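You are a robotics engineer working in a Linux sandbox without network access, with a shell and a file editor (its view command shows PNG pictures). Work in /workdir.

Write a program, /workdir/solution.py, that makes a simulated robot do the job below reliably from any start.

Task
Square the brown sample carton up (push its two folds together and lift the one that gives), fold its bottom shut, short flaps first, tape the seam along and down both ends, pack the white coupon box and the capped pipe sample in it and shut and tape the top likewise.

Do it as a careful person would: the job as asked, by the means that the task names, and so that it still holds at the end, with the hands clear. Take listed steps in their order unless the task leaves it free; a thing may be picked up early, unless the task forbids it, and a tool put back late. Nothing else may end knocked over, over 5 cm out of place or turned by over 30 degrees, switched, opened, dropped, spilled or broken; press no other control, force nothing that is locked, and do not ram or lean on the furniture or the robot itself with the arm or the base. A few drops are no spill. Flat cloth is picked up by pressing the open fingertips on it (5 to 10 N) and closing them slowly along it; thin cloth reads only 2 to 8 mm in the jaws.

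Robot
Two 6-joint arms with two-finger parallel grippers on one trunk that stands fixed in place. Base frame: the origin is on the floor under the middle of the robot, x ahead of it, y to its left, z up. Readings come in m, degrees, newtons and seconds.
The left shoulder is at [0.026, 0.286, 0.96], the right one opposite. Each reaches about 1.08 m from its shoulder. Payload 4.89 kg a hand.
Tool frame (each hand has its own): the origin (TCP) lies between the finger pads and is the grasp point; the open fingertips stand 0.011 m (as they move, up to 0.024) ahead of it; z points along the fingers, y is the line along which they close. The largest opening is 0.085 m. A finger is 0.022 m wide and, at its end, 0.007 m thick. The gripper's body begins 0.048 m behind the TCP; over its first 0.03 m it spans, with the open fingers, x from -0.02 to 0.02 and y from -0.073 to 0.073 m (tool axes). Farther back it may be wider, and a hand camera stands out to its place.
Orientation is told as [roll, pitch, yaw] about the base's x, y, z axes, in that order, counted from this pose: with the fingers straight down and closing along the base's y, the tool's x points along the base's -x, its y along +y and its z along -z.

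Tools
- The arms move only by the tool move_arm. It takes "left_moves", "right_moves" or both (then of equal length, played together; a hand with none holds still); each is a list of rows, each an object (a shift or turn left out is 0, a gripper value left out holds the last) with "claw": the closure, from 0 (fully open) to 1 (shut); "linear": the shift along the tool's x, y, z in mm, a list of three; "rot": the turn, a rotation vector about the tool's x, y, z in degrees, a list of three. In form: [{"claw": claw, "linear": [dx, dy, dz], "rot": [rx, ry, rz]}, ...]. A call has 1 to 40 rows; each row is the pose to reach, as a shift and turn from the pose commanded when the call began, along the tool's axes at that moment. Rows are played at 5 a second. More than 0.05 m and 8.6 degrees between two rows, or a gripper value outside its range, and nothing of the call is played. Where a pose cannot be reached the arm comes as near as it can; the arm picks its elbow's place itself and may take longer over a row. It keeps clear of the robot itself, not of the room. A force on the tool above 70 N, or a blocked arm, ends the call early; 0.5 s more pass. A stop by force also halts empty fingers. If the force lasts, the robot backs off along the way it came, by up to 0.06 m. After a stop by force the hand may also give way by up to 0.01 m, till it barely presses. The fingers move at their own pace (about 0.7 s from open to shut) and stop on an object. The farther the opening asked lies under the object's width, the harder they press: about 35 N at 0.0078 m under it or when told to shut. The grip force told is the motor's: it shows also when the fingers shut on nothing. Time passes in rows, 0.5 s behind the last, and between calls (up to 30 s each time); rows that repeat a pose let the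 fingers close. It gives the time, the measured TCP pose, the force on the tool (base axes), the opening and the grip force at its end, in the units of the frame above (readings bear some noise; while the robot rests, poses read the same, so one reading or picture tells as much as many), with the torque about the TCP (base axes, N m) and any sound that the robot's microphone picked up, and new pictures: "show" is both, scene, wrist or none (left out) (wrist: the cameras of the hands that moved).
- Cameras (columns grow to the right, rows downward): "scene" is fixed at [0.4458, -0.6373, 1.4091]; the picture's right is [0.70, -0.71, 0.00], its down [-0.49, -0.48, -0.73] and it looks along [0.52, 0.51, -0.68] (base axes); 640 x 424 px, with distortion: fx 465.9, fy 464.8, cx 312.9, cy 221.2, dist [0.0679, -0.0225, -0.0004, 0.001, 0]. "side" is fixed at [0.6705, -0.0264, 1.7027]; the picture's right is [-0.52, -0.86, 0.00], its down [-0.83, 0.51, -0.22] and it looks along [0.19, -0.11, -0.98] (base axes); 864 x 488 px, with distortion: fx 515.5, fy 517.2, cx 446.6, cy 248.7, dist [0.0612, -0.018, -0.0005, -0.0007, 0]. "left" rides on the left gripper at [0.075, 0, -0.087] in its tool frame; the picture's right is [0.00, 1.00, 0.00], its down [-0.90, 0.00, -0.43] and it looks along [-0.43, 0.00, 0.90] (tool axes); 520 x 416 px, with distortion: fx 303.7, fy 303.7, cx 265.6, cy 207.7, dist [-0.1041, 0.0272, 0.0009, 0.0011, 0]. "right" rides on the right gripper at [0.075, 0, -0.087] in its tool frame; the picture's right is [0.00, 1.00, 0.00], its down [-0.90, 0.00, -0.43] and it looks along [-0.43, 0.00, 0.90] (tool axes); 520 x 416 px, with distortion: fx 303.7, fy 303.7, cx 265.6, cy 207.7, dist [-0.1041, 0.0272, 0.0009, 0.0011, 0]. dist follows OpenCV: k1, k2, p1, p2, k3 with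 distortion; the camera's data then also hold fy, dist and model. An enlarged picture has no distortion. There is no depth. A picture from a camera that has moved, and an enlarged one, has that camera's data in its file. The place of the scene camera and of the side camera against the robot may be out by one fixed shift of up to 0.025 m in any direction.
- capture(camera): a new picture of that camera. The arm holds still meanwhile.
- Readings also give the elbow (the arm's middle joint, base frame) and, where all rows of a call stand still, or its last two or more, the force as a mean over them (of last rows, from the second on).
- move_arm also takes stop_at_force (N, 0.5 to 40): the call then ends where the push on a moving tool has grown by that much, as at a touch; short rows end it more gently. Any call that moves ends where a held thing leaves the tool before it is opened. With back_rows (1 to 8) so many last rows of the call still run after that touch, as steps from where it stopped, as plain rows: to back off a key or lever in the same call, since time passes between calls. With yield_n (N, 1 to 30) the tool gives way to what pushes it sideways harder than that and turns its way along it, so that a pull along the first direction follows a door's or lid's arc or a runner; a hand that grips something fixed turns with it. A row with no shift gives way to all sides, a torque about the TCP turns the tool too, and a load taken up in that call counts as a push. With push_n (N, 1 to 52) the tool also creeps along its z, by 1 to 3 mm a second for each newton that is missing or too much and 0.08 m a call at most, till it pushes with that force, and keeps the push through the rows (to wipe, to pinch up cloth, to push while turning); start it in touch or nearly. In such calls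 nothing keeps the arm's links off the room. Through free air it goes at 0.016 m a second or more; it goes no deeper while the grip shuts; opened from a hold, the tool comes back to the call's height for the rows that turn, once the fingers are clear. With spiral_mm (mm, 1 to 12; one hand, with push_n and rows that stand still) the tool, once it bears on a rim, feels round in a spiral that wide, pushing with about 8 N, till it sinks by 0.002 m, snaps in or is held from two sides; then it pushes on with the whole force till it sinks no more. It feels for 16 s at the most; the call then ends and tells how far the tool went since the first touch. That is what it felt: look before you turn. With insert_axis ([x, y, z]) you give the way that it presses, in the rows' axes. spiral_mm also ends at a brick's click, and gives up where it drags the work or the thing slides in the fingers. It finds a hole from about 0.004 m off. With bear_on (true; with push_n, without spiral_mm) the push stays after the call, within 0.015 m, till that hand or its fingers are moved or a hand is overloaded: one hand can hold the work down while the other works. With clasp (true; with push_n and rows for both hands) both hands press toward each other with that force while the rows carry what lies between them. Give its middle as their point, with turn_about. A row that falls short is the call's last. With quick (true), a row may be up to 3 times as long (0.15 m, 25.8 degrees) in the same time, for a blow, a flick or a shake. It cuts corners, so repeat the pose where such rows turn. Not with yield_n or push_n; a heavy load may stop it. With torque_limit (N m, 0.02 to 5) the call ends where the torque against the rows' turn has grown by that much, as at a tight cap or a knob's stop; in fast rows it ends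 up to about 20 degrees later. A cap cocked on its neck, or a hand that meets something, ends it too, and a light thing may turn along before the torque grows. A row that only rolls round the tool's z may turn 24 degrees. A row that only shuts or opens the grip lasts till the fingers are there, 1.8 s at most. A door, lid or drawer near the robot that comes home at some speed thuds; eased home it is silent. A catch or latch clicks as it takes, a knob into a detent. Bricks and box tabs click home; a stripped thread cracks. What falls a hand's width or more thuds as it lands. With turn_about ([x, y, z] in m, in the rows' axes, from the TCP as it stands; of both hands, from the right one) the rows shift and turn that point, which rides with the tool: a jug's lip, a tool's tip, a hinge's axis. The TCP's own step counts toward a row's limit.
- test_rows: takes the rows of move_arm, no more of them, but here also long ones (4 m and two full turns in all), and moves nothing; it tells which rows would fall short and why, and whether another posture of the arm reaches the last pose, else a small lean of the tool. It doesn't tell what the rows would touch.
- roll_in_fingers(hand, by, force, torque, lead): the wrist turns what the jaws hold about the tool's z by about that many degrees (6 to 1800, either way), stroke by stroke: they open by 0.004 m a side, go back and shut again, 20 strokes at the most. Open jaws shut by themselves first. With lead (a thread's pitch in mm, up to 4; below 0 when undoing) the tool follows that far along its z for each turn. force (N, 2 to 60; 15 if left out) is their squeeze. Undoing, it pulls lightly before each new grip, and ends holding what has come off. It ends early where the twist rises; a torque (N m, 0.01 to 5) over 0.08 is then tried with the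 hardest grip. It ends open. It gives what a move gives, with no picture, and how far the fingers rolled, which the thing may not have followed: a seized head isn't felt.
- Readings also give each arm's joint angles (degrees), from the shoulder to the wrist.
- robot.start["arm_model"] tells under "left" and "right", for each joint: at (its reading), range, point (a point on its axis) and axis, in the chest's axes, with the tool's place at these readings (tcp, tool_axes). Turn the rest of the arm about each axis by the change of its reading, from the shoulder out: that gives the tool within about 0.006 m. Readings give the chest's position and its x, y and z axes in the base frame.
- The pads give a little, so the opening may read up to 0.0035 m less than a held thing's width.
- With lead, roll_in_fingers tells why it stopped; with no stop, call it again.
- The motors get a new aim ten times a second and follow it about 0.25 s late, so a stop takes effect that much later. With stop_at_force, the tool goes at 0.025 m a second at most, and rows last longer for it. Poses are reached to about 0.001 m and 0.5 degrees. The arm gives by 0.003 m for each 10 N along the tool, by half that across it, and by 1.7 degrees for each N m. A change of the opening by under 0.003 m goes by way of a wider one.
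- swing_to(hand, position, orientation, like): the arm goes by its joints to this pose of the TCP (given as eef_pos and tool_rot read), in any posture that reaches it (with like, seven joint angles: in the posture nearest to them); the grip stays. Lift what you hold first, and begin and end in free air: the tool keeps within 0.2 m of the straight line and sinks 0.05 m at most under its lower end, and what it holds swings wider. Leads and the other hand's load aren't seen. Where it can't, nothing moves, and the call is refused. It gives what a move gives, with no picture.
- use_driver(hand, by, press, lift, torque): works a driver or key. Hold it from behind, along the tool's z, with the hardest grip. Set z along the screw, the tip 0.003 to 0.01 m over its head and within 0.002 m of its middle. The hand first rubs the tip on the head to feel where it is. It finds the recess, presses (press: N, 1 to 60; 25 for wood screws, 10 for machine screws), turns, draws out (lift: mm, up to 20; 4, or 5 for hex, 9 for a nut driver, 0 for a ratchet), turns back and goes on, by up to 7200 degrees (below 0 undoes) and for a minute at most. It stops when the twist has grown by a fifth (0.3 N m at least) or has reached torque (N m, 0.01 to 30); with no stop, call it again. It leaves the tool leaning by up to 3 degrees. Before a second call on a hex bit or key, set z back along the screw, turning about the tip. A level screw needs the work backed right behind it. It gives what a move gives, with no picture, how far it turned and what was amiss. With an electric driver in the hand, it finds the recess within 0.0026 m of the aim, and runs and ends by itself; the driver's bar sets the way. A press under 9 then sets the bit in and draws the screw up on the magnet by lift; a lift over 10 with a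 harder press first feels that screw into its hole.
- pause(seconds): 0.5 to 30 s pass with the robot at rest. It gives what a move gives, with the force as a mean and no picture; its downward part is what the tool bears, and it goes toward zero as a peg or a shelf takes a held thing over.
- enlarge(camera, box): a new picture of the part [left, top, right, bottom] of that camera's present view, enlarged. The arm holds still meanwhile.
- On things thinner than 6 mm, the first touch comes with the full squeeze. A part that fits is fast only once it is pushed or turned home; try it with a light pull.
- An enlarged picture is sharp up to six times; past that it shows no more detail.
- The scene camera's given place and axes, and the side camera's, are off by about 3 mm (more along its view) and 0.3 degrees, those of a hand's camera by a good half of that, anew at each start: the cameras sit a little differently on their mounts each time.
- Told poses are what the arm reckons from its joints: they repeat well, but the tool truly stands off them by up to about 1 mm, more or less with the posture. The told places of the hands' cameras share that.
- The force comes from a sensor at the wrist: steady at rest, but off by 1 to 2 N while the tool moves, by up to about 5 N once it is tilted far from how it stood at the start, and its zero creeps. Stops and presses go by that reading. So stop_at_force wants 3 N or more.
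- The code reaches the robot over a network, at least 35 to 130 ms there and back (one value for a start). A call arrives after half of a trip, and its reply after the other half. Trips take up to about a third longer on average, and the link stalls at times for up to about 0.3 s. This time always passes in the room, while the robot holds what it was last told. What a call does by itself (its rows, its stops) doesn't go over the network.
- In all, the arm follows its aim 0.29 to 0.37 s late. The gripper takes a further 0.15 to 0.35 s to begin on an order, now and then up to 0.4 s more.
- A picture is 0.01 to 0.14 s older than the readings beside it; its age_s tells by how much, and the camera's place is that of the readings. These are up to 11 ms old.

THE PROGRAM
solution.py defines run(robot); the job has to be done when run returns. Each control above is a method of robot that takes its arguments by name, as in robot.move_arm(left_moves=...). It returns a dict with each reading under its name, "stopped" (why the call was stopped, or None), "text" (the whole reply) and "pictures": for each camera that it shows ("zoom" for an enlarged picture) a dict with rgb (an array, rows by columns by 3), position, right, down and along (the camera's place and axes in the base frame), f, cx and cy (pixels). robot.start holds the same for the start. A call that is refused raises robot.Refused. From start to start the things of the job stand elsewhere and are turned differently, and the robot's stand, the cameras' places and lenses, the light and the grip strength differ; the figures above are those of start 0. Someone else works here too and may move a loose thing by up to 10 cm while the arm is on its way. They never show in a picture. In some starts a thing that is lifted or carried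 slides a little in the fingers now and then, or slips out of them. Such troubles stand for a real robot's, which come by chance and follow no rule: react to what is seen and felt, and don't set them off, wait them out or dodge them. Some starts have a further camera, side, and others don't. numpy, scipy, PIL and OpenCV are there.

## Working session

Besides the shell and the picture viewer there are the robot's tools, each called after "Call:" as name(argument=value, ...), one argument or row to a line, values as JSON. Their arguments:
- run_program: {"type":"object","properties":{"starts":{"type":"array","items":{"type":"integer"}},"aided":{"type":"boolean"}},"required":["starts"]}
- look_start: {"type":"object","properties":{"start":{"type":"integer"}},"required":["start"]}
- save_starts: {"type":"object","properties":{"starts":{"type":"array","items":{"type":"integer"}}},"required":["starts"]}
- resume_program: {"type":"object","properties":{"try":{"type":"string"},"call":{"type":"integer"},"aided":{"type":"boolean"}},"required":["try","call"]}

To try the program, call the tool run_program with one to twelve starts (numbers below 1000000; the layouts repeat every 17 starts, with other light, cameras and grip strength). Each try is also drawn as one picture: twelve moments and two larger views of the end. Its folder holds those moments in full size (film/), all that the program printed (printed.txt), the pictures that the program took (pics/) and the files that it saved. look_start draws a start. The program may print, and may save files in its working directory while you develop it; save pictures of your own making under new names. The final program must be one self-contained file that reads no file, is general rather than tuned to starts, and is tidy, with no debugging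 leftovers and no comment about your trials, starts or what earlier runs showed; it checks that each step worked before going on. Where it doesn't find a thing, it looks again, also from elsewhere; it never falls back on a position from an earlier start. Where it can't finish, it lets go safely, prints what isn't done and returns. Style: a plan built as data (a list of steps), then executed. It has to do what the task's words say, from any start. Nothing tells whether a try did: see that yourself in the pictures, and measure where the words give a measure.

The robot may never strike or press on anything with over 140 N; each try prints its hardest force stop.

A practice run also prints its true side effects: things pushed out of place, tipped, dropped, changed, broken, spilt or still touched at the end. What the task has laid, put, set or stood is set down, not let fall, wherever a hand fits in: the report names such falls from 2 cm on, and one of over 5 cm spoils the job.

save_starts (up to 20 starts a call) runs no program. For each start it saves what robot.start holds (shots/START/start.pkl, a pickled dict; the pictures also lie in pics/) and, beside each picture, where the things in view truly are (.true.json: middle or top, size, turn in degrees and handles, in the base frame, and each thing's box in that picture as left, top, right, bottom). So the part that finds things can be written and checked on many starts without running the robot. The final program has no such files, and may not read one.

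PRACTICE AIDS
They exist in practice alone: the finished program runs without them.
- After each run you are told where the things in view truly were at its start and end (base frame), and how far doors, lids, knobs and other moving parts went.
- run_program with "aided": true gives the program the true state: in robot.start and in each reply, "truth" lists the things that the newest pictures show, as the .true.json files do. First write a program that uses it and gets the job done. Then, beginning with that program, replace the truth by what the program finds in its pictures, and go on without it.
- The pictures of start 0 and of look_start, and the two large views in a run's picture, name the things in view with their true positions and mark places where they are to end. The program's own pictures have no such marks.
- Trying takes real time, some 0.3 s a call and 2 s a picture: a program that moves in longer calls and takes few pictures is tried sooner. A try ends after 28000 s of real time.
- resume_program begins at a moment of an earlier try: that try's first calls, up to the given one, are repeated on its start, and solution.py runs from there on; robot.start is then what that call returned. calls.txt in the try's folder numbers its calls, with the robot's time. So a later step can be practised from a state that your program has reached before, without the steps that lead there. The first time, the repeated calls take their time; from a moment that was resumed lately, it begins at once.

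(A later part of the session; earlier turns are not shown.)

```bash
cd /workdir && ls && wc -l src/*.py && cat mk.sh res.sh st.sh rl.sh
```

```text
__pycache__
exp
geo.py
kin.py
last.sh
lay.py
lg.sh
lk.py
mk.sh
mock.py
mont.py
montage0.py
old
pics
res.sh
rl.sh
runs
shots
solution.py
src
st.sh
start0
sub.py
top.py
tp.py
v
vt.py
  226 src/core.py
   48 src/dbg.py
   71 src/eyes.py
  760 src/job.py
  119 src/things.py
  240 src/vision.py
 1464 total
#!/bin/bash
cd /workdir; cat src/core.py src/things.py src/vision.py src/eyes.py src/job.py src/dbg.py "$@" > solution.py; python3 -m py_compile solution.py
#!/bin/bash
# res.sh runprefix stepno  -> builds solution.py for resume, prints call number
cd /workdir; d=$(ls -d runs/${1}* | tail -1); f=$(find $d -name $(printf 'state%02d.pkl' $2))
echo "RESUME='$(base64 -w0 $f)'" > exp/resume.py; ./mk.sh exp/debug.py exp/resume.py $3; echo $d; grep "== $2 " $(find $d -name log.txt)
#!/bin/bash
# st.sh runprefix : troubles per start
cd /workdir; for d in $(ls -dv runs/${1}*); do echo "## $d"; awk '/^==/{s=$2} /^#/{c=$1} /^!!/{print "  step",s,c,substr($0,4)} /CRASH/{print} /thud/{print "  thud",c}' $d/log.txt | sed "s/Trouble at the step '[^']*'//; s/; the commanded.*//; s/a move ended early//" | cut -c1-170; done
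#!/bin/bash
# rl.sh run from to : compact log (right hand only unless L=1)
cd /workdir; awk -v a=$2 -v b=$3 '/^#/{n=substr($1,2)+0} n>=a&&n<=b' runs/$1/log.txt | sed 's/; the commanded pose is now the measured one//; s/array//; s/W=[0-9.]* //; s/[bflr][tb]=-*[0-9]* //g' | { [ -z "$L" ] && sed 's/ L\[[^R]*R\[/R[/' || cat; } | cut -c1-170
```

```bash
cd /workdir && cat src/core.py src/things.py
```

```text
"""Squares up a flat carton, shuts and tapes its bottom, packs two samples, shuts and tapes its top."""
from collections import namedtuple
from dataclasses import dataclass, replace
from functools import partial
import itertools
import re

import cv2
import numpy as np
from scipy.optimize import least_squares
from scipy.spatial.transform import Rotation

LEFT, RIGHT = "left", "right"
HANDS = (LEFT, RIGHT)
SIDE = {LEFT: 1, RIGHT: -1}
X, Y, Z = np.eye(3)
FINGERS_DOWN = np.diag([-1.0, 1.0, -1.0])
FINGER_HALF_WIDTH = 0.011
JAW_SPAN = 0.085
TABLE = 0.74


class Failed(Exception):
    """A step did not work."""


# ---------------------------------------------------------------- poses

def unit(v):
    v = np.asarray(v, float)
    return v / np.linalg.norm(v)


def sin(degrees):
    return np.sin(np.radians(degrees))


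def cos(degrees):
    return np.cos(np.radians(degrees))


def wrap(degrees, period=360.0):
    return (degrees + period / 2) % period - period / 2


def rot(axis, degrees):
    return Rotation.from_rotvec(unit(axis) * np.radians(degrees)).as_matrix()


def pose(position=(0, 0, 0), axes=np.eye(3)):
    T = np.eye(4)
    T[:3, :3], T[:3, 3] = axes, position
    return T


def on_table(place):
    """The frame on the table top of a place given as (x, y, yaw)."""
    return pose((place[0], place[1], TABLE), rot(Z, place[2]))


def inverse(T):
    return pose(-T[:3, :3].T @ T[:3, 3], T[:3, :3].T)


def apply(T, points):
    return np.asarray(points, float) @ T[:3, :3].T + T[:3, 3]


def raised(T, height):
    return pose(Z * height) @ T


def turn_between(A, B):
    return np.degrees(Rotation.from_matrix(A[:3, :3].T @ B[:3, :3]).as_rotvec())


def blend(A, B, t):
    turn = Rotation.from_rotvec(np.radians(turn_between(A, B)) * t).as_matrix()
    return pose(A[:3, 3] + t * (B[:3, 3] - A[:3, 3]), A[:3, :3] @ turn)


def apart(a, b):
    """The distance between two places on the table."""
    return float(np.hypot(a[0] - b[0], a[1] - b[1]))


def pitched(degrees):
    """Tool axes with the fingers tipped forward from straight down."""
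    return rot(Y, -degrees) @ FINGERS_DOWN


def leaning(hand, degrees):
    """Tool axes with the wrist and its camera leaning out to the hand's own side."""
    return rot(Z, -90 * SIDE[hand]) @ pitched(degrees)


def claw_for(opening):
    return 1 - opening / JAW_SPAN


def fingertip_reach(claw):
    return np.interp(claw, [0, 0.2, 0.4, 0.7, 1], [0.011, 0.0165, 0.0205, 0.0235, 0.024])


def fingertips_at(point, axes, claw, edge=0):
    """The tool pose that brings the fingertips' middle, or an edge (1: on the camera's side), to a point."""
    return pose(np.asarray(point, float) - axes @ [edge * FINGER_HALF_WIDTH, 0, fingertip_reach(claw)], axes)


# ---------------------------------------------------------------- arms

class Arms:
    """Moves the hands through poses given in the base frame."""

    def __init__(self, robot):
        self.robot = robot
        self.reading = robot.start
        self.feet = {hand: robot.start["arm_model"][hand]["point"][0] for hand in HANDS}
        self.told = {}
        self.holding = {}
        self.sounds = []
        self.resync(HANDS)

    def measured(self, hand):
        turn = Rotation.from_euler("xyz", self.reading[hand + "_tool_rot"], degrees=True)
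        return pose(self.reading[hand + "_eef_pos"], turn.as_matrix() @ FINGERS_DOWN)

    def force(self, hand):
        return np.array(self.reading[hand + "_wrist_force"], float)

    def opening(self, hand):
        return self.reading[hand + "_opening"]

    def resync(self, hands):
        self.told.update({hand: self.measured(hand) for hand in hands})

    def move(self, ways, speed=0.2, spin=40.0, claw=None, hold=0, **options):
        """Takes each hand through its pose or list of poses; returns why they stopped short, if they did."""
        rows = self._rows(ways, speed, spin)
        rows += [rows[-1]] * hold
        while rows:
            part = list(itertools.takewhile(self._within_half_turn, rows[:40]))
            moves = {hand + "_moves": [self._step(hand, row[hand], claw) for row in part] for hand in ways}
            self.reading = self.robot.move_arm(**moves, **options)
            self.told.update(part[-1])
            text, stop = self.reading["text"], self.reading["stopped"]
            self.sounds += re.findall(r"\w+", " ".join(re.findall(r"heard: (.*)", text)))
            if stop:
                self.resync(HANDS)
                if "left the tool" not in stop or any(hand in self.holding for hand in ways):
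                    return stop
                left_at = re.search(r"row (\d+)", text)
                rest = rows[int(left_at[1]) - 1 if left_at else 0:] or rows[-1:]
                rows = self._rows({hand: [row[hand] for row in rest] for hand in ways}, speed, spin)
                continue
            short = [hand for hand in ways if hand + " hand out of reach" in text]
            if short:
                self.resync(short)
                return "the pose is out of reach"
            rows = rows[len(part):]
        return None

    def go(self, ways, **options):
        stop = self.move(ways, **options)
        if stop:
            raise Failed("a move ended early: " + stop)

    def set_claw(self, hands, claw):
        self.holding = {hand: thing for hand, thing in self.holding.items() if hand not in hands}
        self.move({hand: self.told[hand] for hand in hands}, claw=claw, hold=3)

    def grip(self, hands, thing, width):
        """Shuts the fingers on a thing of that width."""
        self.set_claw(hands, 1.0)
        self.holding.update(dict.fromkeys(hands, thing))
        self.check_grip(hands, width)

    def check_grip(self, hands, width):
        for hand in hands:
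            if not max(0.0015, width - 0.005) < self.opening(hand) < width + 0.005:
                raise Failed(f"the {hand} fingers stand {self.opening(hand):.4f} m apart, not {width:.4f} m")

    def load(self, hand):
        """What a hand has gripped and not lost."""
        return self.holding.get(hand) if self.opening(hand) > 0.0015 else None

    def press_down(self, hand, at_height, force):
        """Lowers the fingers, from just over a surface, until they bear on it with that force."""
        free, height = self.force(hand)[2], -0.007
        for _ in range(5):
            self.go({hand: at_height(height)}, speed=0.04, hold=2)
            missing = force - (self.force(hand)[2] - free)
            if abs(missing) < 3:
                return
            height -= np.clip(missing * 0.0006, -0.006, 0.006)
        raise Failed(f"the {hand} fingers find nothing firm to press on")

    def reaches(self, hand, poses):
        try:
            reply = self.robot.test_rows(**{hand + "_moves": [self._step(hand, T, None) for T in poses]})
        except self.robot.Refused:
            return False
        return "fall short" not in reply["text"]

    def _rows(self, ways, speed, spin):
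        ways = {hand: [self.told[hand], *np.reshape(way, (-1, 4, 4))] for hand, way in ways.items()}
        rows = []
        for k in range(max(map(len, ways.values())) - 1):
            legs = {hand: (way[min(k, len(way) - 1)], way[min(k + 1, len(way) - 1)]) for hand, way in ways.items()}
            seconds = max(max(np.linalg.norm(B[:3, 3] - A[:3, 3]) / speed, np.linalg.norm(turn_between(A, B)) / spin)
                          for A, B in legs.values())
            count = max(1, int(np.ceil(5 * seconds - 1e-6)))
            rows += [{hand: blend(A, B, (i + 1) / count) for hand, (A, B) in legs.items()} for i in range(count)]
        return rows

    def _within_half_turn(self, row):
        return all(np.linalg.norm(turn_between(self.told[hand], T)) < 165 for hand, T in row.items())

    def _step(self, hand, T, claw):
        step = {"linear": ((inverse(self.told[hand]) @ T)[:3, 3] * 1000).tolist(),
                "rot": turn_between(self.told[hand], T).tolist()}
        if claw is not None:
            step["claw"] = float(claw)
        return step


# ---------------------------------------------------------------- the things of the job

CARD = 0.0036
HALF_LENGTH, HALF_WIDTH = 0.11, 0.075
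SHORT_HINGE, LONG_HINGE, FLAP = 0.047, 0.0505, 0.075
BOTTOM, TOP = "bottom", "top"
OPEN, HALF_SHUT, SHUT = 0.0, 50.0, 90.0
FLAT, SQUARE = 2.0, 90.0
TAPE_WIDTH, TAPE_LEG = 0.048, 0.05
LYING = np.column_stack([Y, Z, X])


@dataclass(frozen=True, eq=False)
class Carton:
    """The carton's shape. Its own x runs along the seams, its z from the bottom to the top.

    attitude: its own axes in the frame of its place on the table
    corner: the angle between two walls at the folds
    bottom, top: how far the short and the long flaps of that end are folded in
    """
    attitude: np.ndarray
    corner: float = FLAT
    bottom: tuple = (OPEN, OPEN)
    top: tuple = (OPEN, OPEN)
    name = "carton"

    def panels(self):
        """The corners of each wall and of its bottom and top flap, around the carton's middle."""
        slant = HALF_WIDTH * np.array([-cos(self.corner), sin(self.corner), 0])
        posts = [i * HALF_LENGTH * X + j * slant for i, j in ((-1, -1), (1, -1), (1, 1), (-1, 1))]
        panels = []
        for k in range(4):
            is_long = k % 2 == 0
            along = unit(posts[(k + 1) % 4] - posts[k])
            out = np.cross(along, Z)
            a, b = posts[k] + out * CARD / 2, posts[(k + 1) % 4] + out * CARD / 2
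            hinge = Z * (LONG_HINGE if is_long else SHORT_HINGE)
            slot = along * (0.002 if is_long else 0.004)
            panels.append([a - hinge, b - hinge, b + hinge, a + hinge])
            for sign, folds in ((-1, self.bottom), (1, self.top)):
                flap = FLAP * (sign * Z * cos(folds[is_long]) - out * sin(folds[is_long]))
                c, d = a + slot + sign * hinge, b - slot + sign * hinge
                panels.append([c, d, d + flap, c + flap])
        return np.array(panels) @ self.attitude.T

    def middle_height(self):
        return max(CARD / 2 * abs(unit(np.cross(b - a, d - a))[2]) - min(a[2], b[2], c[2], d[2])
                   for a, b, c, d in self.panels())

    def turned(self, axis, degrees):
        return replace(self, attitude=rot(axis, degrees) @ self.attitude)

    def folded(self, end, short, long):
        return replace(self, **{end: (short, long)})


def ring(centre, radius, height, count=16):
    return np.array([[centre[0], centre[1], height] + radius * rot(Z, 360 * k / count) @ X for k in range(count)])


def grid(xs, ys, *heights):
    return np.array(list(itertools.product(xs, ys, heights)))


class Thing:
    """A loose thing: points all over its outside, and the attitudes in which it can lie, the usual one first."""

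    def __init__(self, name, hull, attitudes):
        self.name, self.hull = name, np.vstack(hull)
        self.rests = [self.resting(attitude) for attitude in attitudes]

    def resting(self, attitude):
        """Its own frame over a place on the table when it touches the table in that attitude."""
        return pose(-Z * (self.hull @ attitude[2]).min(), attitude)


class Gun(Thing):
    """The tape gun: x runs from the handle to the nose, y to the blade's side, z up from its side plate."""
    FLAT, ON_ROLL, FACE_DOWN, ON_ROLLER = range(4)
    height = 0.029
    handle, handle_half_size, handle_rounding = np.array([0.003, 0, 0.032]), np.array([0.065, 0.011, 0.017]), 0.007
    roll, roll_radius = np.array([0.129, 0.0265, 0.0]), 0.054
    roller, roller_radius = np.array([0.2355, -0.0325, 0.0]), 0.012
    plate = np.array([[55, -15, 0], [55, 41, 0], [160, 42, 0], [241, -29, 0], [235, -39, 0], [190, -27, 0]]) / 1000
    middle = np.array([0.094, 0.018, 0.029])
    grasp = pose([0.043, 0, 0.03], pitched(35))

    def __init__(self):
        rims = [ring(centre, radius, self.height + z, 36) for z in (-0.025, 0.025)
                for centre, radius in ((self.roll, self.roll_radius), (self.roller, self.roller_radius))]
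        super().__init__("tape gun", [grid([-0.06], (-0.011, 0.011), 0.017, 0.047), self.plate, *rims],
                         [np.eye(3), rot(Y, -21) @ rot(X, -90), rot(Y, -3) @ rot(X, 180), rot(Y, -6.5) @ rot(X, 90)])


GUN = Gun()
BOX = Thing("coupon box", [grid(np.linspace(-0.045, 0.045, 9), (-0.025, 0, 0.025), -0.016, 0.016)],
            [np.eye(3), rot(X, 90)])
PIPE = Thing("pipe sample", [ring((0, 0), 0.0255, z, 24) for z in (-0.022, 0, 0.022)], [np.eye(3), rot(X, 90)])
SAMPLES = (BOX, PIPE)


@dataclass(frozen=True, eq=False)
class Lie:
    """Where a loose thing lies, and in which of its rests."""
    thing: Thing
    rest: int
    place: np.ndarray

    def frame(self):
        return on_table(self.place) @ self.thing.rests[self.rest]

    def size(self):
        return np.ptp(apply(self.thing.rests[self.rest], self.thing.hull), axis=0)

    def outline(self):
        return apply(self.frame(), self.thing.hull)[:, :2]

    def is_round(self):
        return self.thing is PIPE and self.rest == 0
```

```bash
cd /workdir && cat src/vision.py src/eyes.py
```

```text
# ---------------------------------------------------------------- seeing

SLOPES = 12
RED, ORANGE, PALE, BLUE = range(SLOPES, SLOPES + 4)


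def ramp(values, low, high):
    return np.clip((values - low) / (high - low), 0, 1)


def log_levels(rgb, blur):
    return np.log(cv2.GaussianBlur(rgb.astype(np.float32), (0, 0), blur) + 15).transpose(2, 0, 1)


def evidence(rgb):
    """Maps of a picture, from 0 to 1: the edges of each slope, then each colour."""
    r, g, b = log_levels(rgb, 0.7)
    tones = np.dstack([(r + g + b) / 3, 2 * (r - g), 1.2 * (g - b)])
    du, dv = (cv2.Sobel(tones, cv2.CV_32F, i, 1 - i, scale=1 / 8) for i in (1, 0))
    v, u = np.mgrid[-6:7, -6:7]
    maps = []
    for angle in np.arange(SLOPES) * 180 / SLOPES:
        c, s = float(cos(angle)), float(sin(angle))
        streak = np.exp(-(u * c + v * s) ** 2 / 16 - (v * c - u * s) ** 2 / 0.5)
        across, along = (np.linalg.norm(cv2.filter2D(d, -1, streak / streak.sum()), axis=2)
                         for d in (dv * c - du * s, du * c + dv * s))
        strength = np.maximum(across - 1.5 * along, 0)
        maps.append(strength / (strength + 0.025))
    red = ramp(r - g, 0.6, 0.8) * ramp(g - b, 0.45, 0.25)
    maps += [red, ramp(g - b, 0.55, 0.7), ramp(r - b, 0.35, 0.2) * ramp(b, 3.9, 4.2), ramp(b - r, 0.25, 0.5)]
    return np.array(maps, np.float32)


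class View:
    """A picture of a hand's camera, with that hand's own fingers blanked out."""

    def __init__(self, picture, tool, opening):
        self.picture = picture
        self.camera = pose(picture["position"], np.column_stack([picture[k] for k in ("right", "down", "along")]))
        self.maps = evidence(picture["rgb"])
        self.clear = np.pad(np.ones(np.subtract(self.maps.shape[1:], 4), np.uint8), 2)
        self.spread = {}
        tip, inner = fingertip_reach(claw_for(opening)), opening / 2
        for side, part in itertools.product((-1, 1), (
                ((-0.012, 0.012), (inner - 0.002, inner + 0.015), (tip - 0.04, tip + 0.001)),
                ((-0.021, 0.021), (inner - 0.004, 0.075), (-0.058, tip - 0.037)))):
            corners = np.array(list(itertools.product(*part))) * [1, side, 1]
            outline = np.column_stack(self.pixels(*apply(inverse(self.camera) @ tool, corners).T))
            cv2.fillConvexPoly(self.clear, cv2.convexHull(outline.astype(np.int32)), 0)

    def pixels(self, x, y, z):
        """Columns and rows of points given in the camera's frame."""
        p = self.picture
        k1, k2, p1, p2, k3 = map(float, p.get("dist", np.zeros(5)))
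        z = np.maximum(z, 0.005)
        x, y = np.clip(x / z, -2, 2), np.clip(y / z, -2, 2)
        r2 = x * x + y * y
        scale = 1 + r2 * (k1 + r2 * (k2 + r2 * k3)) + 2 * (p1 * y + p2 * x)
        return p["f"] * (x * scale + p2 * r2) + p["cx"], p.get("fy", p["f"]) * (y * scale + p1 * r2) + p["cy"]

    def warmth(self, points):
        """How much more red than blue shows at each point; NaN where the picture does not show it."""
        r, _, b = log_levels(self.picture["rgb"], 1.5)
        u, v = self.pixels(*np.moveaxis(apply(inverse(self.camera), points), -1, 0))
        spots = np.clip(v, 0, r.shape[0] - 1).astype(int), np.clip(u, 0, r.shape[1] - 1).astype(int)
        return np.where(self.clear[spots], (r - b)[spots], np.nan)

    def red_outline(self, last_row):
        """Rays, in the camera's frame, along the edge of the largest red patch."""
        p = self.picture
        r, g, b = log_levels(p["rgb"], 1)
        red = cv2.morphologyEx(((r - g > 0.45) & (g - b < 0.45)).astype(np.uint8), cv2.MORPH_OPEN, np.ones((7, 7)))
        patches = cv2.findContours(red, cv2.RETR_EXTERNAL, cv2.CHAIN_APPROX_NONE)[0]
        edge = max(patches, key=cv2.contourArea, default=np.zeros((0, 1, 2)))[::4].astype(float)
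        edge = edge[(edge[:, 0, 1] > 2) & (edge[:, 0, 1] < last_row)]
        if len(edge) < 40:
            raise Failed("the gun's handle does not show in the hand")
        lens = np.array([[p["f"], 0, p["cx"]], [0, p.get("fy", p["f"]), p["cy"]], [0, 0, 1]])
        flat = cv2.undistortPoints(edge, lens, np.array(p.get("dist", np.zeros(5)), float))[:, 0]
        return np.column_stack([flat, np.ones(len(flat))])

    def tolerant_maps(self, slack):
        """The maps with each edge widened by so many pixels and set against its surroundings."""
        slack = int(round(slack))
        if slack not in self.spread:
            disc = cv2.getStructuringElement(cv2.MORPH_ELLIPSE, (2 * slack + 1,) * 2)
            maps = self.maps * self.clear
            for k in range(SLOPES):
                wide = cv2.dilate(maps[k], disc)
                maps[k] = wide - cv2.blur(wide, (31 + 6 * slack,) * 2)
            self.spread[slack] = maps * self.clear
        return self.spread[slack]

    def match(self, model, frames, slack):
        """How well the model shows in each of the frames, which share their axes, give or take slack metres."""
        seen = inverse(self.camera) @ frames
        middle = pose(seen[:, :3, 3].mean(axis=0), seen[0, :3, :3])
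        shown = model.visible_from(inverse(middle)[:3, 3])
        points, layers = model.points[shown], model.layers[shown]
        du, dv = np.subtract(self.pixels(*apply(middle, points + 0.001 * model.tangents[shown]).T),
                             self.pixels(*apply(middle, points).T))
        layers = np.where(layers < SLOPES, np.rint(np.arctan2(dv, du) / np.pi * SLOPES).astype(int) % SLOPES, layers)
        offsets, origins = (points @ middle[:3, :3].T).astype(np.float32), seen[:, :3, 3].astype(np.float32)
        u, v = self.pixels(*(origins[:, k, None] + offsets[:, k] for k in range(3)))
        maps = self.tolerant_maps(slack * self.picture["f"] / np.linalg.norm(apply(middle, points.mean(axis=0))))
        u = np.clip(u + 0.5, 0, maps.shape[2] - 1).astype(np.int32)
        v = np.clip(v + 0.5, 0, maps.shape[1] - 1).astype(np.int32)
        weights = model.weights[shown]
        return maps[layers, v, u] @ weights / weights[weights > 0].sum()


class Model:
    """What a thing looks like: points on its edges, points of known colour and the panels that hide them."""

    def __init__(self, panels, edges, spacing, patches=()):
        self.panels = np.array(panels, float)
        marks = []
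        for a, b in np.array(edges, float):
            count = max(1, round(np.linalg.norm(b - a) / spacing))
            marks += [(a + (b - a) * (k + 0.5) / count, unit(b - a), 0, 1.0) for k in range(count)]
        edge_count = len(marks)
        for colour, share, points in patches:
            marks += [(point, np.zeros(3), colour, share * edge_count / len(points)) for point in points]
        self.points, self.tangents, self.layers, self.weights = map(np.array, zip(*marks))
        self.radius = np.linalg.norm(self.points[:, :2], axis=1).max()

    def visible_from(self, eye):
        corner = self.panels[:, 0]
        a, b = self.panels[:, 1] - corner, self.panels[:, 3] - corner
        normal = np.cross(a, b)
        normal /= np.linalg.norm(normal, axis=1, keepdims=True)
        point_side = np.einsum("npk,pk->np", self.points[:, None] - corner, normal)
        eye_side = np.einsum("pk,pk->p", eye - corner, normal)
        behind = point_side * np.sign(eye_side) < -0.0025
        share = point_side / np.where(behind, point_side - eye_side, 1)
        hit = self.points[:, None] + share[..., None] * (eye - self.points)[:, None] - corner
        s, t = (np.einsum("npk,pk->np", hit, e) / (e * e).sum(axis=1) for e in (a, b))
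        return ~(behind & (abs(s - 0.5) < 0.51) & (abs(t - 0.5) < 0.51)).any(axis=1)


def loop(points):
    return list(zip(points, np.roll(points, -1, axis=0)))


def rectangle(low, high, height):
    return grid((low[0], high[0]), (low[1], high[1]), height)[[0, 1, 3, 2]]


def prism(top, depth):
    """The panels and edges of an upright body with that top."""
    foot = top - depth * Z
    panels = [[a, b, b - depth * Z, a - depth * Z] for a, b in loop(top)]
    panels += [rectangle(face.min(axis=0), face.max(axis=0), face[0, 2]) for face in (top, foot)]
    return panels, loop(top) + loop(foot) + (list(zip(top, foot)) if len(top) == 4 else [])


def tape_track(end, y):
    """The corners of a line along the tape of one end, in the carton's own frame."""
    x, z = HALF_LENGTH + CARD, LONG_HINGE + CARD / 2
    return np.array([[-x, y, z - TAPE_LEG], [-x, y, z], [x, y, z], [x, y, z - TAPE_LEG]]) * [1, 1, 1 if end == TOP else -1]


def carton_model(carton):
    frame = pose(carton.middle_height() * Z, carton.attitude)
    panels = carton.panels() + carton.middle_height() * Z
    edges = []
    for k, (wall, *flaps) in enumerate(panels.reshape(4, 3, 4, 3)):
        edges.append((wall[[1, 2]] + panels[(3 * k + 3) % 12][[0, 3]]) / 2)
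        for flap, folds in zip(flaps, (carton.bottom, carton.top)):
            edges += loop(flap)[0 if folds[k % 2 == 0] else 1:1 if folds == (SHUT, SHUT) else 4]
    for end in (BOTTOM, TOP):
        if getattr(carton, end) == (SHUT, SHUT):
            for side in (-1, 1):
                edges += loop(apply(frame, tape_track(end, side * TAPE_WIDTH / 2)))[:3]
    return Model(panels, edges, 0.01)


def box_model(rest):
    *half, height = Lie(BOX, rest, None).size() * [0.5, 0.5, 1]
    along, across = np.linspace(-0.036, 0.036, 7), half[1] * np.array([-1, 1])
    around = np.vstack([grid(along, across + [-0.025, 0.025], height / 2),
                        grid((-0.07, 0.07), np.linspace(*across, 4), height / 2)])
    return Model(*prism(rectangle(np.negative(half), half, height), height), 0.005,
                 [(PALE, 0.2, grid(along, np.linspace(*0.72 * across, 3), height)), (PALE, -0.2, around),
                  (BLUE, 0.1, grid(along, 0.64 * across, height))])


def pipe_model(rest):
    radius, _, half_height = PIPE.hull.max(axis=0)
    frame = PIPE.rests[rest]
    caps = [ring((0, 0), r * radius, z * half_height) for r in (0.4, 0.88) for z in (-1, 1)]
    caps += [ring((0, 0), radius, z * half_height) for z in (-0.85, 0.85)]
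    panels, edges = prism(ring((0, 0), radius, half_height, 24), 2 * half_height)
    return Model(apply(frame, panels), apply(frame, edges), 0.004,
                 [(RED, 0.7, apply(frame, np.vstack(caps))), (RED, -0.6, ring((0, 0), 1.9 * radius, half_height)),
                  (ORANGE, -0.6, ring((0, 0), 1.9 * radius, 2 * half_height))])


def gun_model(rest):
    frame = GUN.rests[rest]
    faces = GUN.height + np.array([-0.025, 0.025])
    parts = [prism(rectangle((-0.06, -0.01), (0.064, 0.01), 0.046), 0.028),
             prism(ring(GUN.roll, GUN.roll_radius, faces[1], 24), 0.05),
             prism(ring(GUN.roller, GUN.roller_radius, faces[1], 12), 0.05),
             ([rectangle((0.055, -0.02), (0.18, 0.041), 0.003)], loop(GUN.plate) + loop(ring(GUN.roll, 0.037, faces[1], 24)))]
    panels, edges = (apply(frame, sum(lists, [])) for lists in zip(*parts))
    along = np.linspace(-0.05, 0.05, 9)
    handle = np.vstack([grid(along, (-0.005, 0.005), 0.018, 0.046), grid(along, (-0.01, 0.01), 0.024, 0.04)])
    patches = [(RED, 0.3, handle), (RED, 0.12, ring(GUN.roll, 0.028, faces[1])),
               (ORANGE, 0.12, np.vstack([ring(GUN.roll, 0.046, z) for z in faces])),
               (ORANGE, 0.12, np.vstack([ring(GUN.roll, GUN.roll_radius, z) for z in (0.014, 0.044)])),
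               (PALE, 0.08, grid(np.linspace(0.07, 0.17, 5), (-0.005, 0.025), 0.0))]
    return Model(panels, edges, 0.007, [(colour, share, apply(frame, points)) for colour, share, points in patches])


def scan(views, model, floor, middle, reach, step):
    """Scores the places on a grid around the middle; gives the best (score, place) for each turn."""
    steps = (step, step, np.degrees(1.3 * step / model.radius))
    xs, ys, turns = (m + s * np.arange(-np.ceil(r / s), np.ceil(r / s) + 1) for m, r, s in zip(middle, reach, steps))
    spots = grid(xs, ys, floor)
    found = []
    for turn in turns:
        frames = np.tile(pose(axes=rot(Z, turn)), (len(spots), 1, 1))
        frames[:, :3, 3] = spots
        scores = np.mean([view.match(model, frames, 0.6 * step) for view in views], axis=0)
        found.append((scores.max(), np.array([*spots[scores.argmax(), :2], turn])))
    return sorted(found, key=lambda pair: -pair[0])


def locate(views, model, middle, reach, floor=TABLE):
    """The best (score, place) of a model, searched from coarse to fine within reach of the middle."""
    turning = 1 if reach[2] else 0
    found = scan(views, model, floor, middle, reach, 0.009)
    for keep, span, step in ((4, 0.009, 0.003), (2, 0.003, 0.001)):
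        near = (span, span, turning * np.degrees(1.3 * span / model.radius))
        found = sorted((scan(views, model, floor, place, near, step)[0] for _, place in found[:keep]),
                       key=lambda pair: -pair[0])
    return found[0]


MODELS = {thing: [model_of(rest) for rest in range(len(thing.rests))]
          for thing, model_of in ((BOX, box_model), (PIPE, pipe_model), (GUN, gun_model))}
TURN_RANGES = {BOX: (90, 90), PIPE: (0, 90), GUN: (180,) * 4}
LEAST_SCORE = {BOX: 0.33, PIPE: 0.42, GUN: 0.35, Carton: 0.15}


class Eyes:
    """Finds the things of the job in the pictures of the hands' cameras."""

    def __init__(self, robot, arms):
        self.robot, self.arms = robot, arms

    def views(self, hands):
        return [View(self.robot.capture(camera=hand)["pictures"][hand], self.arms.measured(hand), self.arms.opening(hand))
                for hand in hands]

    def find_carton(self, shapes, views, middle, reach):
        """The shape that fits best and its place, or None."""
        score, place, shape = max(((*locate(views, carton_model(shape), middle, reach), shape) for shape in shapes),
                                  key=lambda found: found[0])
        return (shape, place) if score > LEAST_SCORE[Carton] else None

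    def find_thing(self, thing, views, near, reach, floor=TABLE):
        """How a thing lies within reach of a point, or None."""
        best, lie = LEAST_SCORE[thing], None
        for rest, model in enumerate(MODELS[thing]):
            score, place = locate(views, model, (*near[:2], 0), (reach, reach, TURN_RANGES[thing][rest]), floor)
            if score > best:
                best, lie = score, Lie(thing, rest, place)
                if thing is GUN and rest == Gun.FLAT:
                    break
        return lie

    def gun_in_hand(self):
        """The right hand's pose on the gun, from the outline of the handle in its own camera."""
        view, = self.views([RIGHT])
        rays = view.red_outline(300)
        camera = inverse(self.arms.measured(RIGHT)) @ view.camera
        depths = np.geomspace(0.012, 0.2, 120)

        def grasp(shift):
            return pose(GUN.grasp[:3, 3] + shift[:3] / 1000, rot(Y, shift[3]) @ GUN.grasp[:3, :3])

        def misses(shift):
            points = apply(grasp(shift) @ camera, rays[:, None] * depths[:, None])
            beyond = abs(points - GUN.handle) - GUN.handle_half_size + GUN.handle_rounding
            distance = np.linalg.norm(np.maximum(beyond, 0), axis=2) + np.minimum(beyond.max(axis=2), 0)
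            return ((distance - GUN.handle_rounding) / depths).min(axis=1) * view.picture["f"]

        def fit(guess):
            bounds = ((-50, -10, -15, -45), (20, 10, 30, 15))
            rough = least_squares(misses, guess, bounds=bounds, loss="soft_l1")
            return least_squares(misses, rough.x, bounds=bounds, loss="cauchy", f_scale=1.5)

        best = min(map(fit, ([0, 0, 0, 0], [-10, 0, 18, -28])), key=lambda result: result.cost)
        return grasp(best.x * [1, 0, 1, 1])

    def taped_shares(self, carton, place, end, views):
        """How much tape shows on one end wall, along the seam and on the other end wall, each from 0 to 1."""
        frame = on_table(place) @ pose(carton.middle_height() * Z, carton.attitude)
        tracks = np.array([apply(frame, tape_track(end, y * TAPE_WIDTH)) for y in (0, -0.9, 0.9)])
        shares = []
        for face in range(3):
            points = np.linspace(tracks[:, face], tracks[:, face + 1], 12)[2:-2]
            normal = frame[:3, :3] @ (-X, Z if end == TOP else -Z, X)[face]
            facing = [view for view in views if unit(view.camera[:3, 3] - points[0, 0]) @ normal > 0.2]
            tints = np.reshape([view.warmth(points) for view in facing], (-1, *points.shape[:2]))
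            shares.append((tints[..., 0] - np.fmax(tints[..., 1], tints[..., 2]) > 0.2).any(axis=0).mean())
        return shares
```

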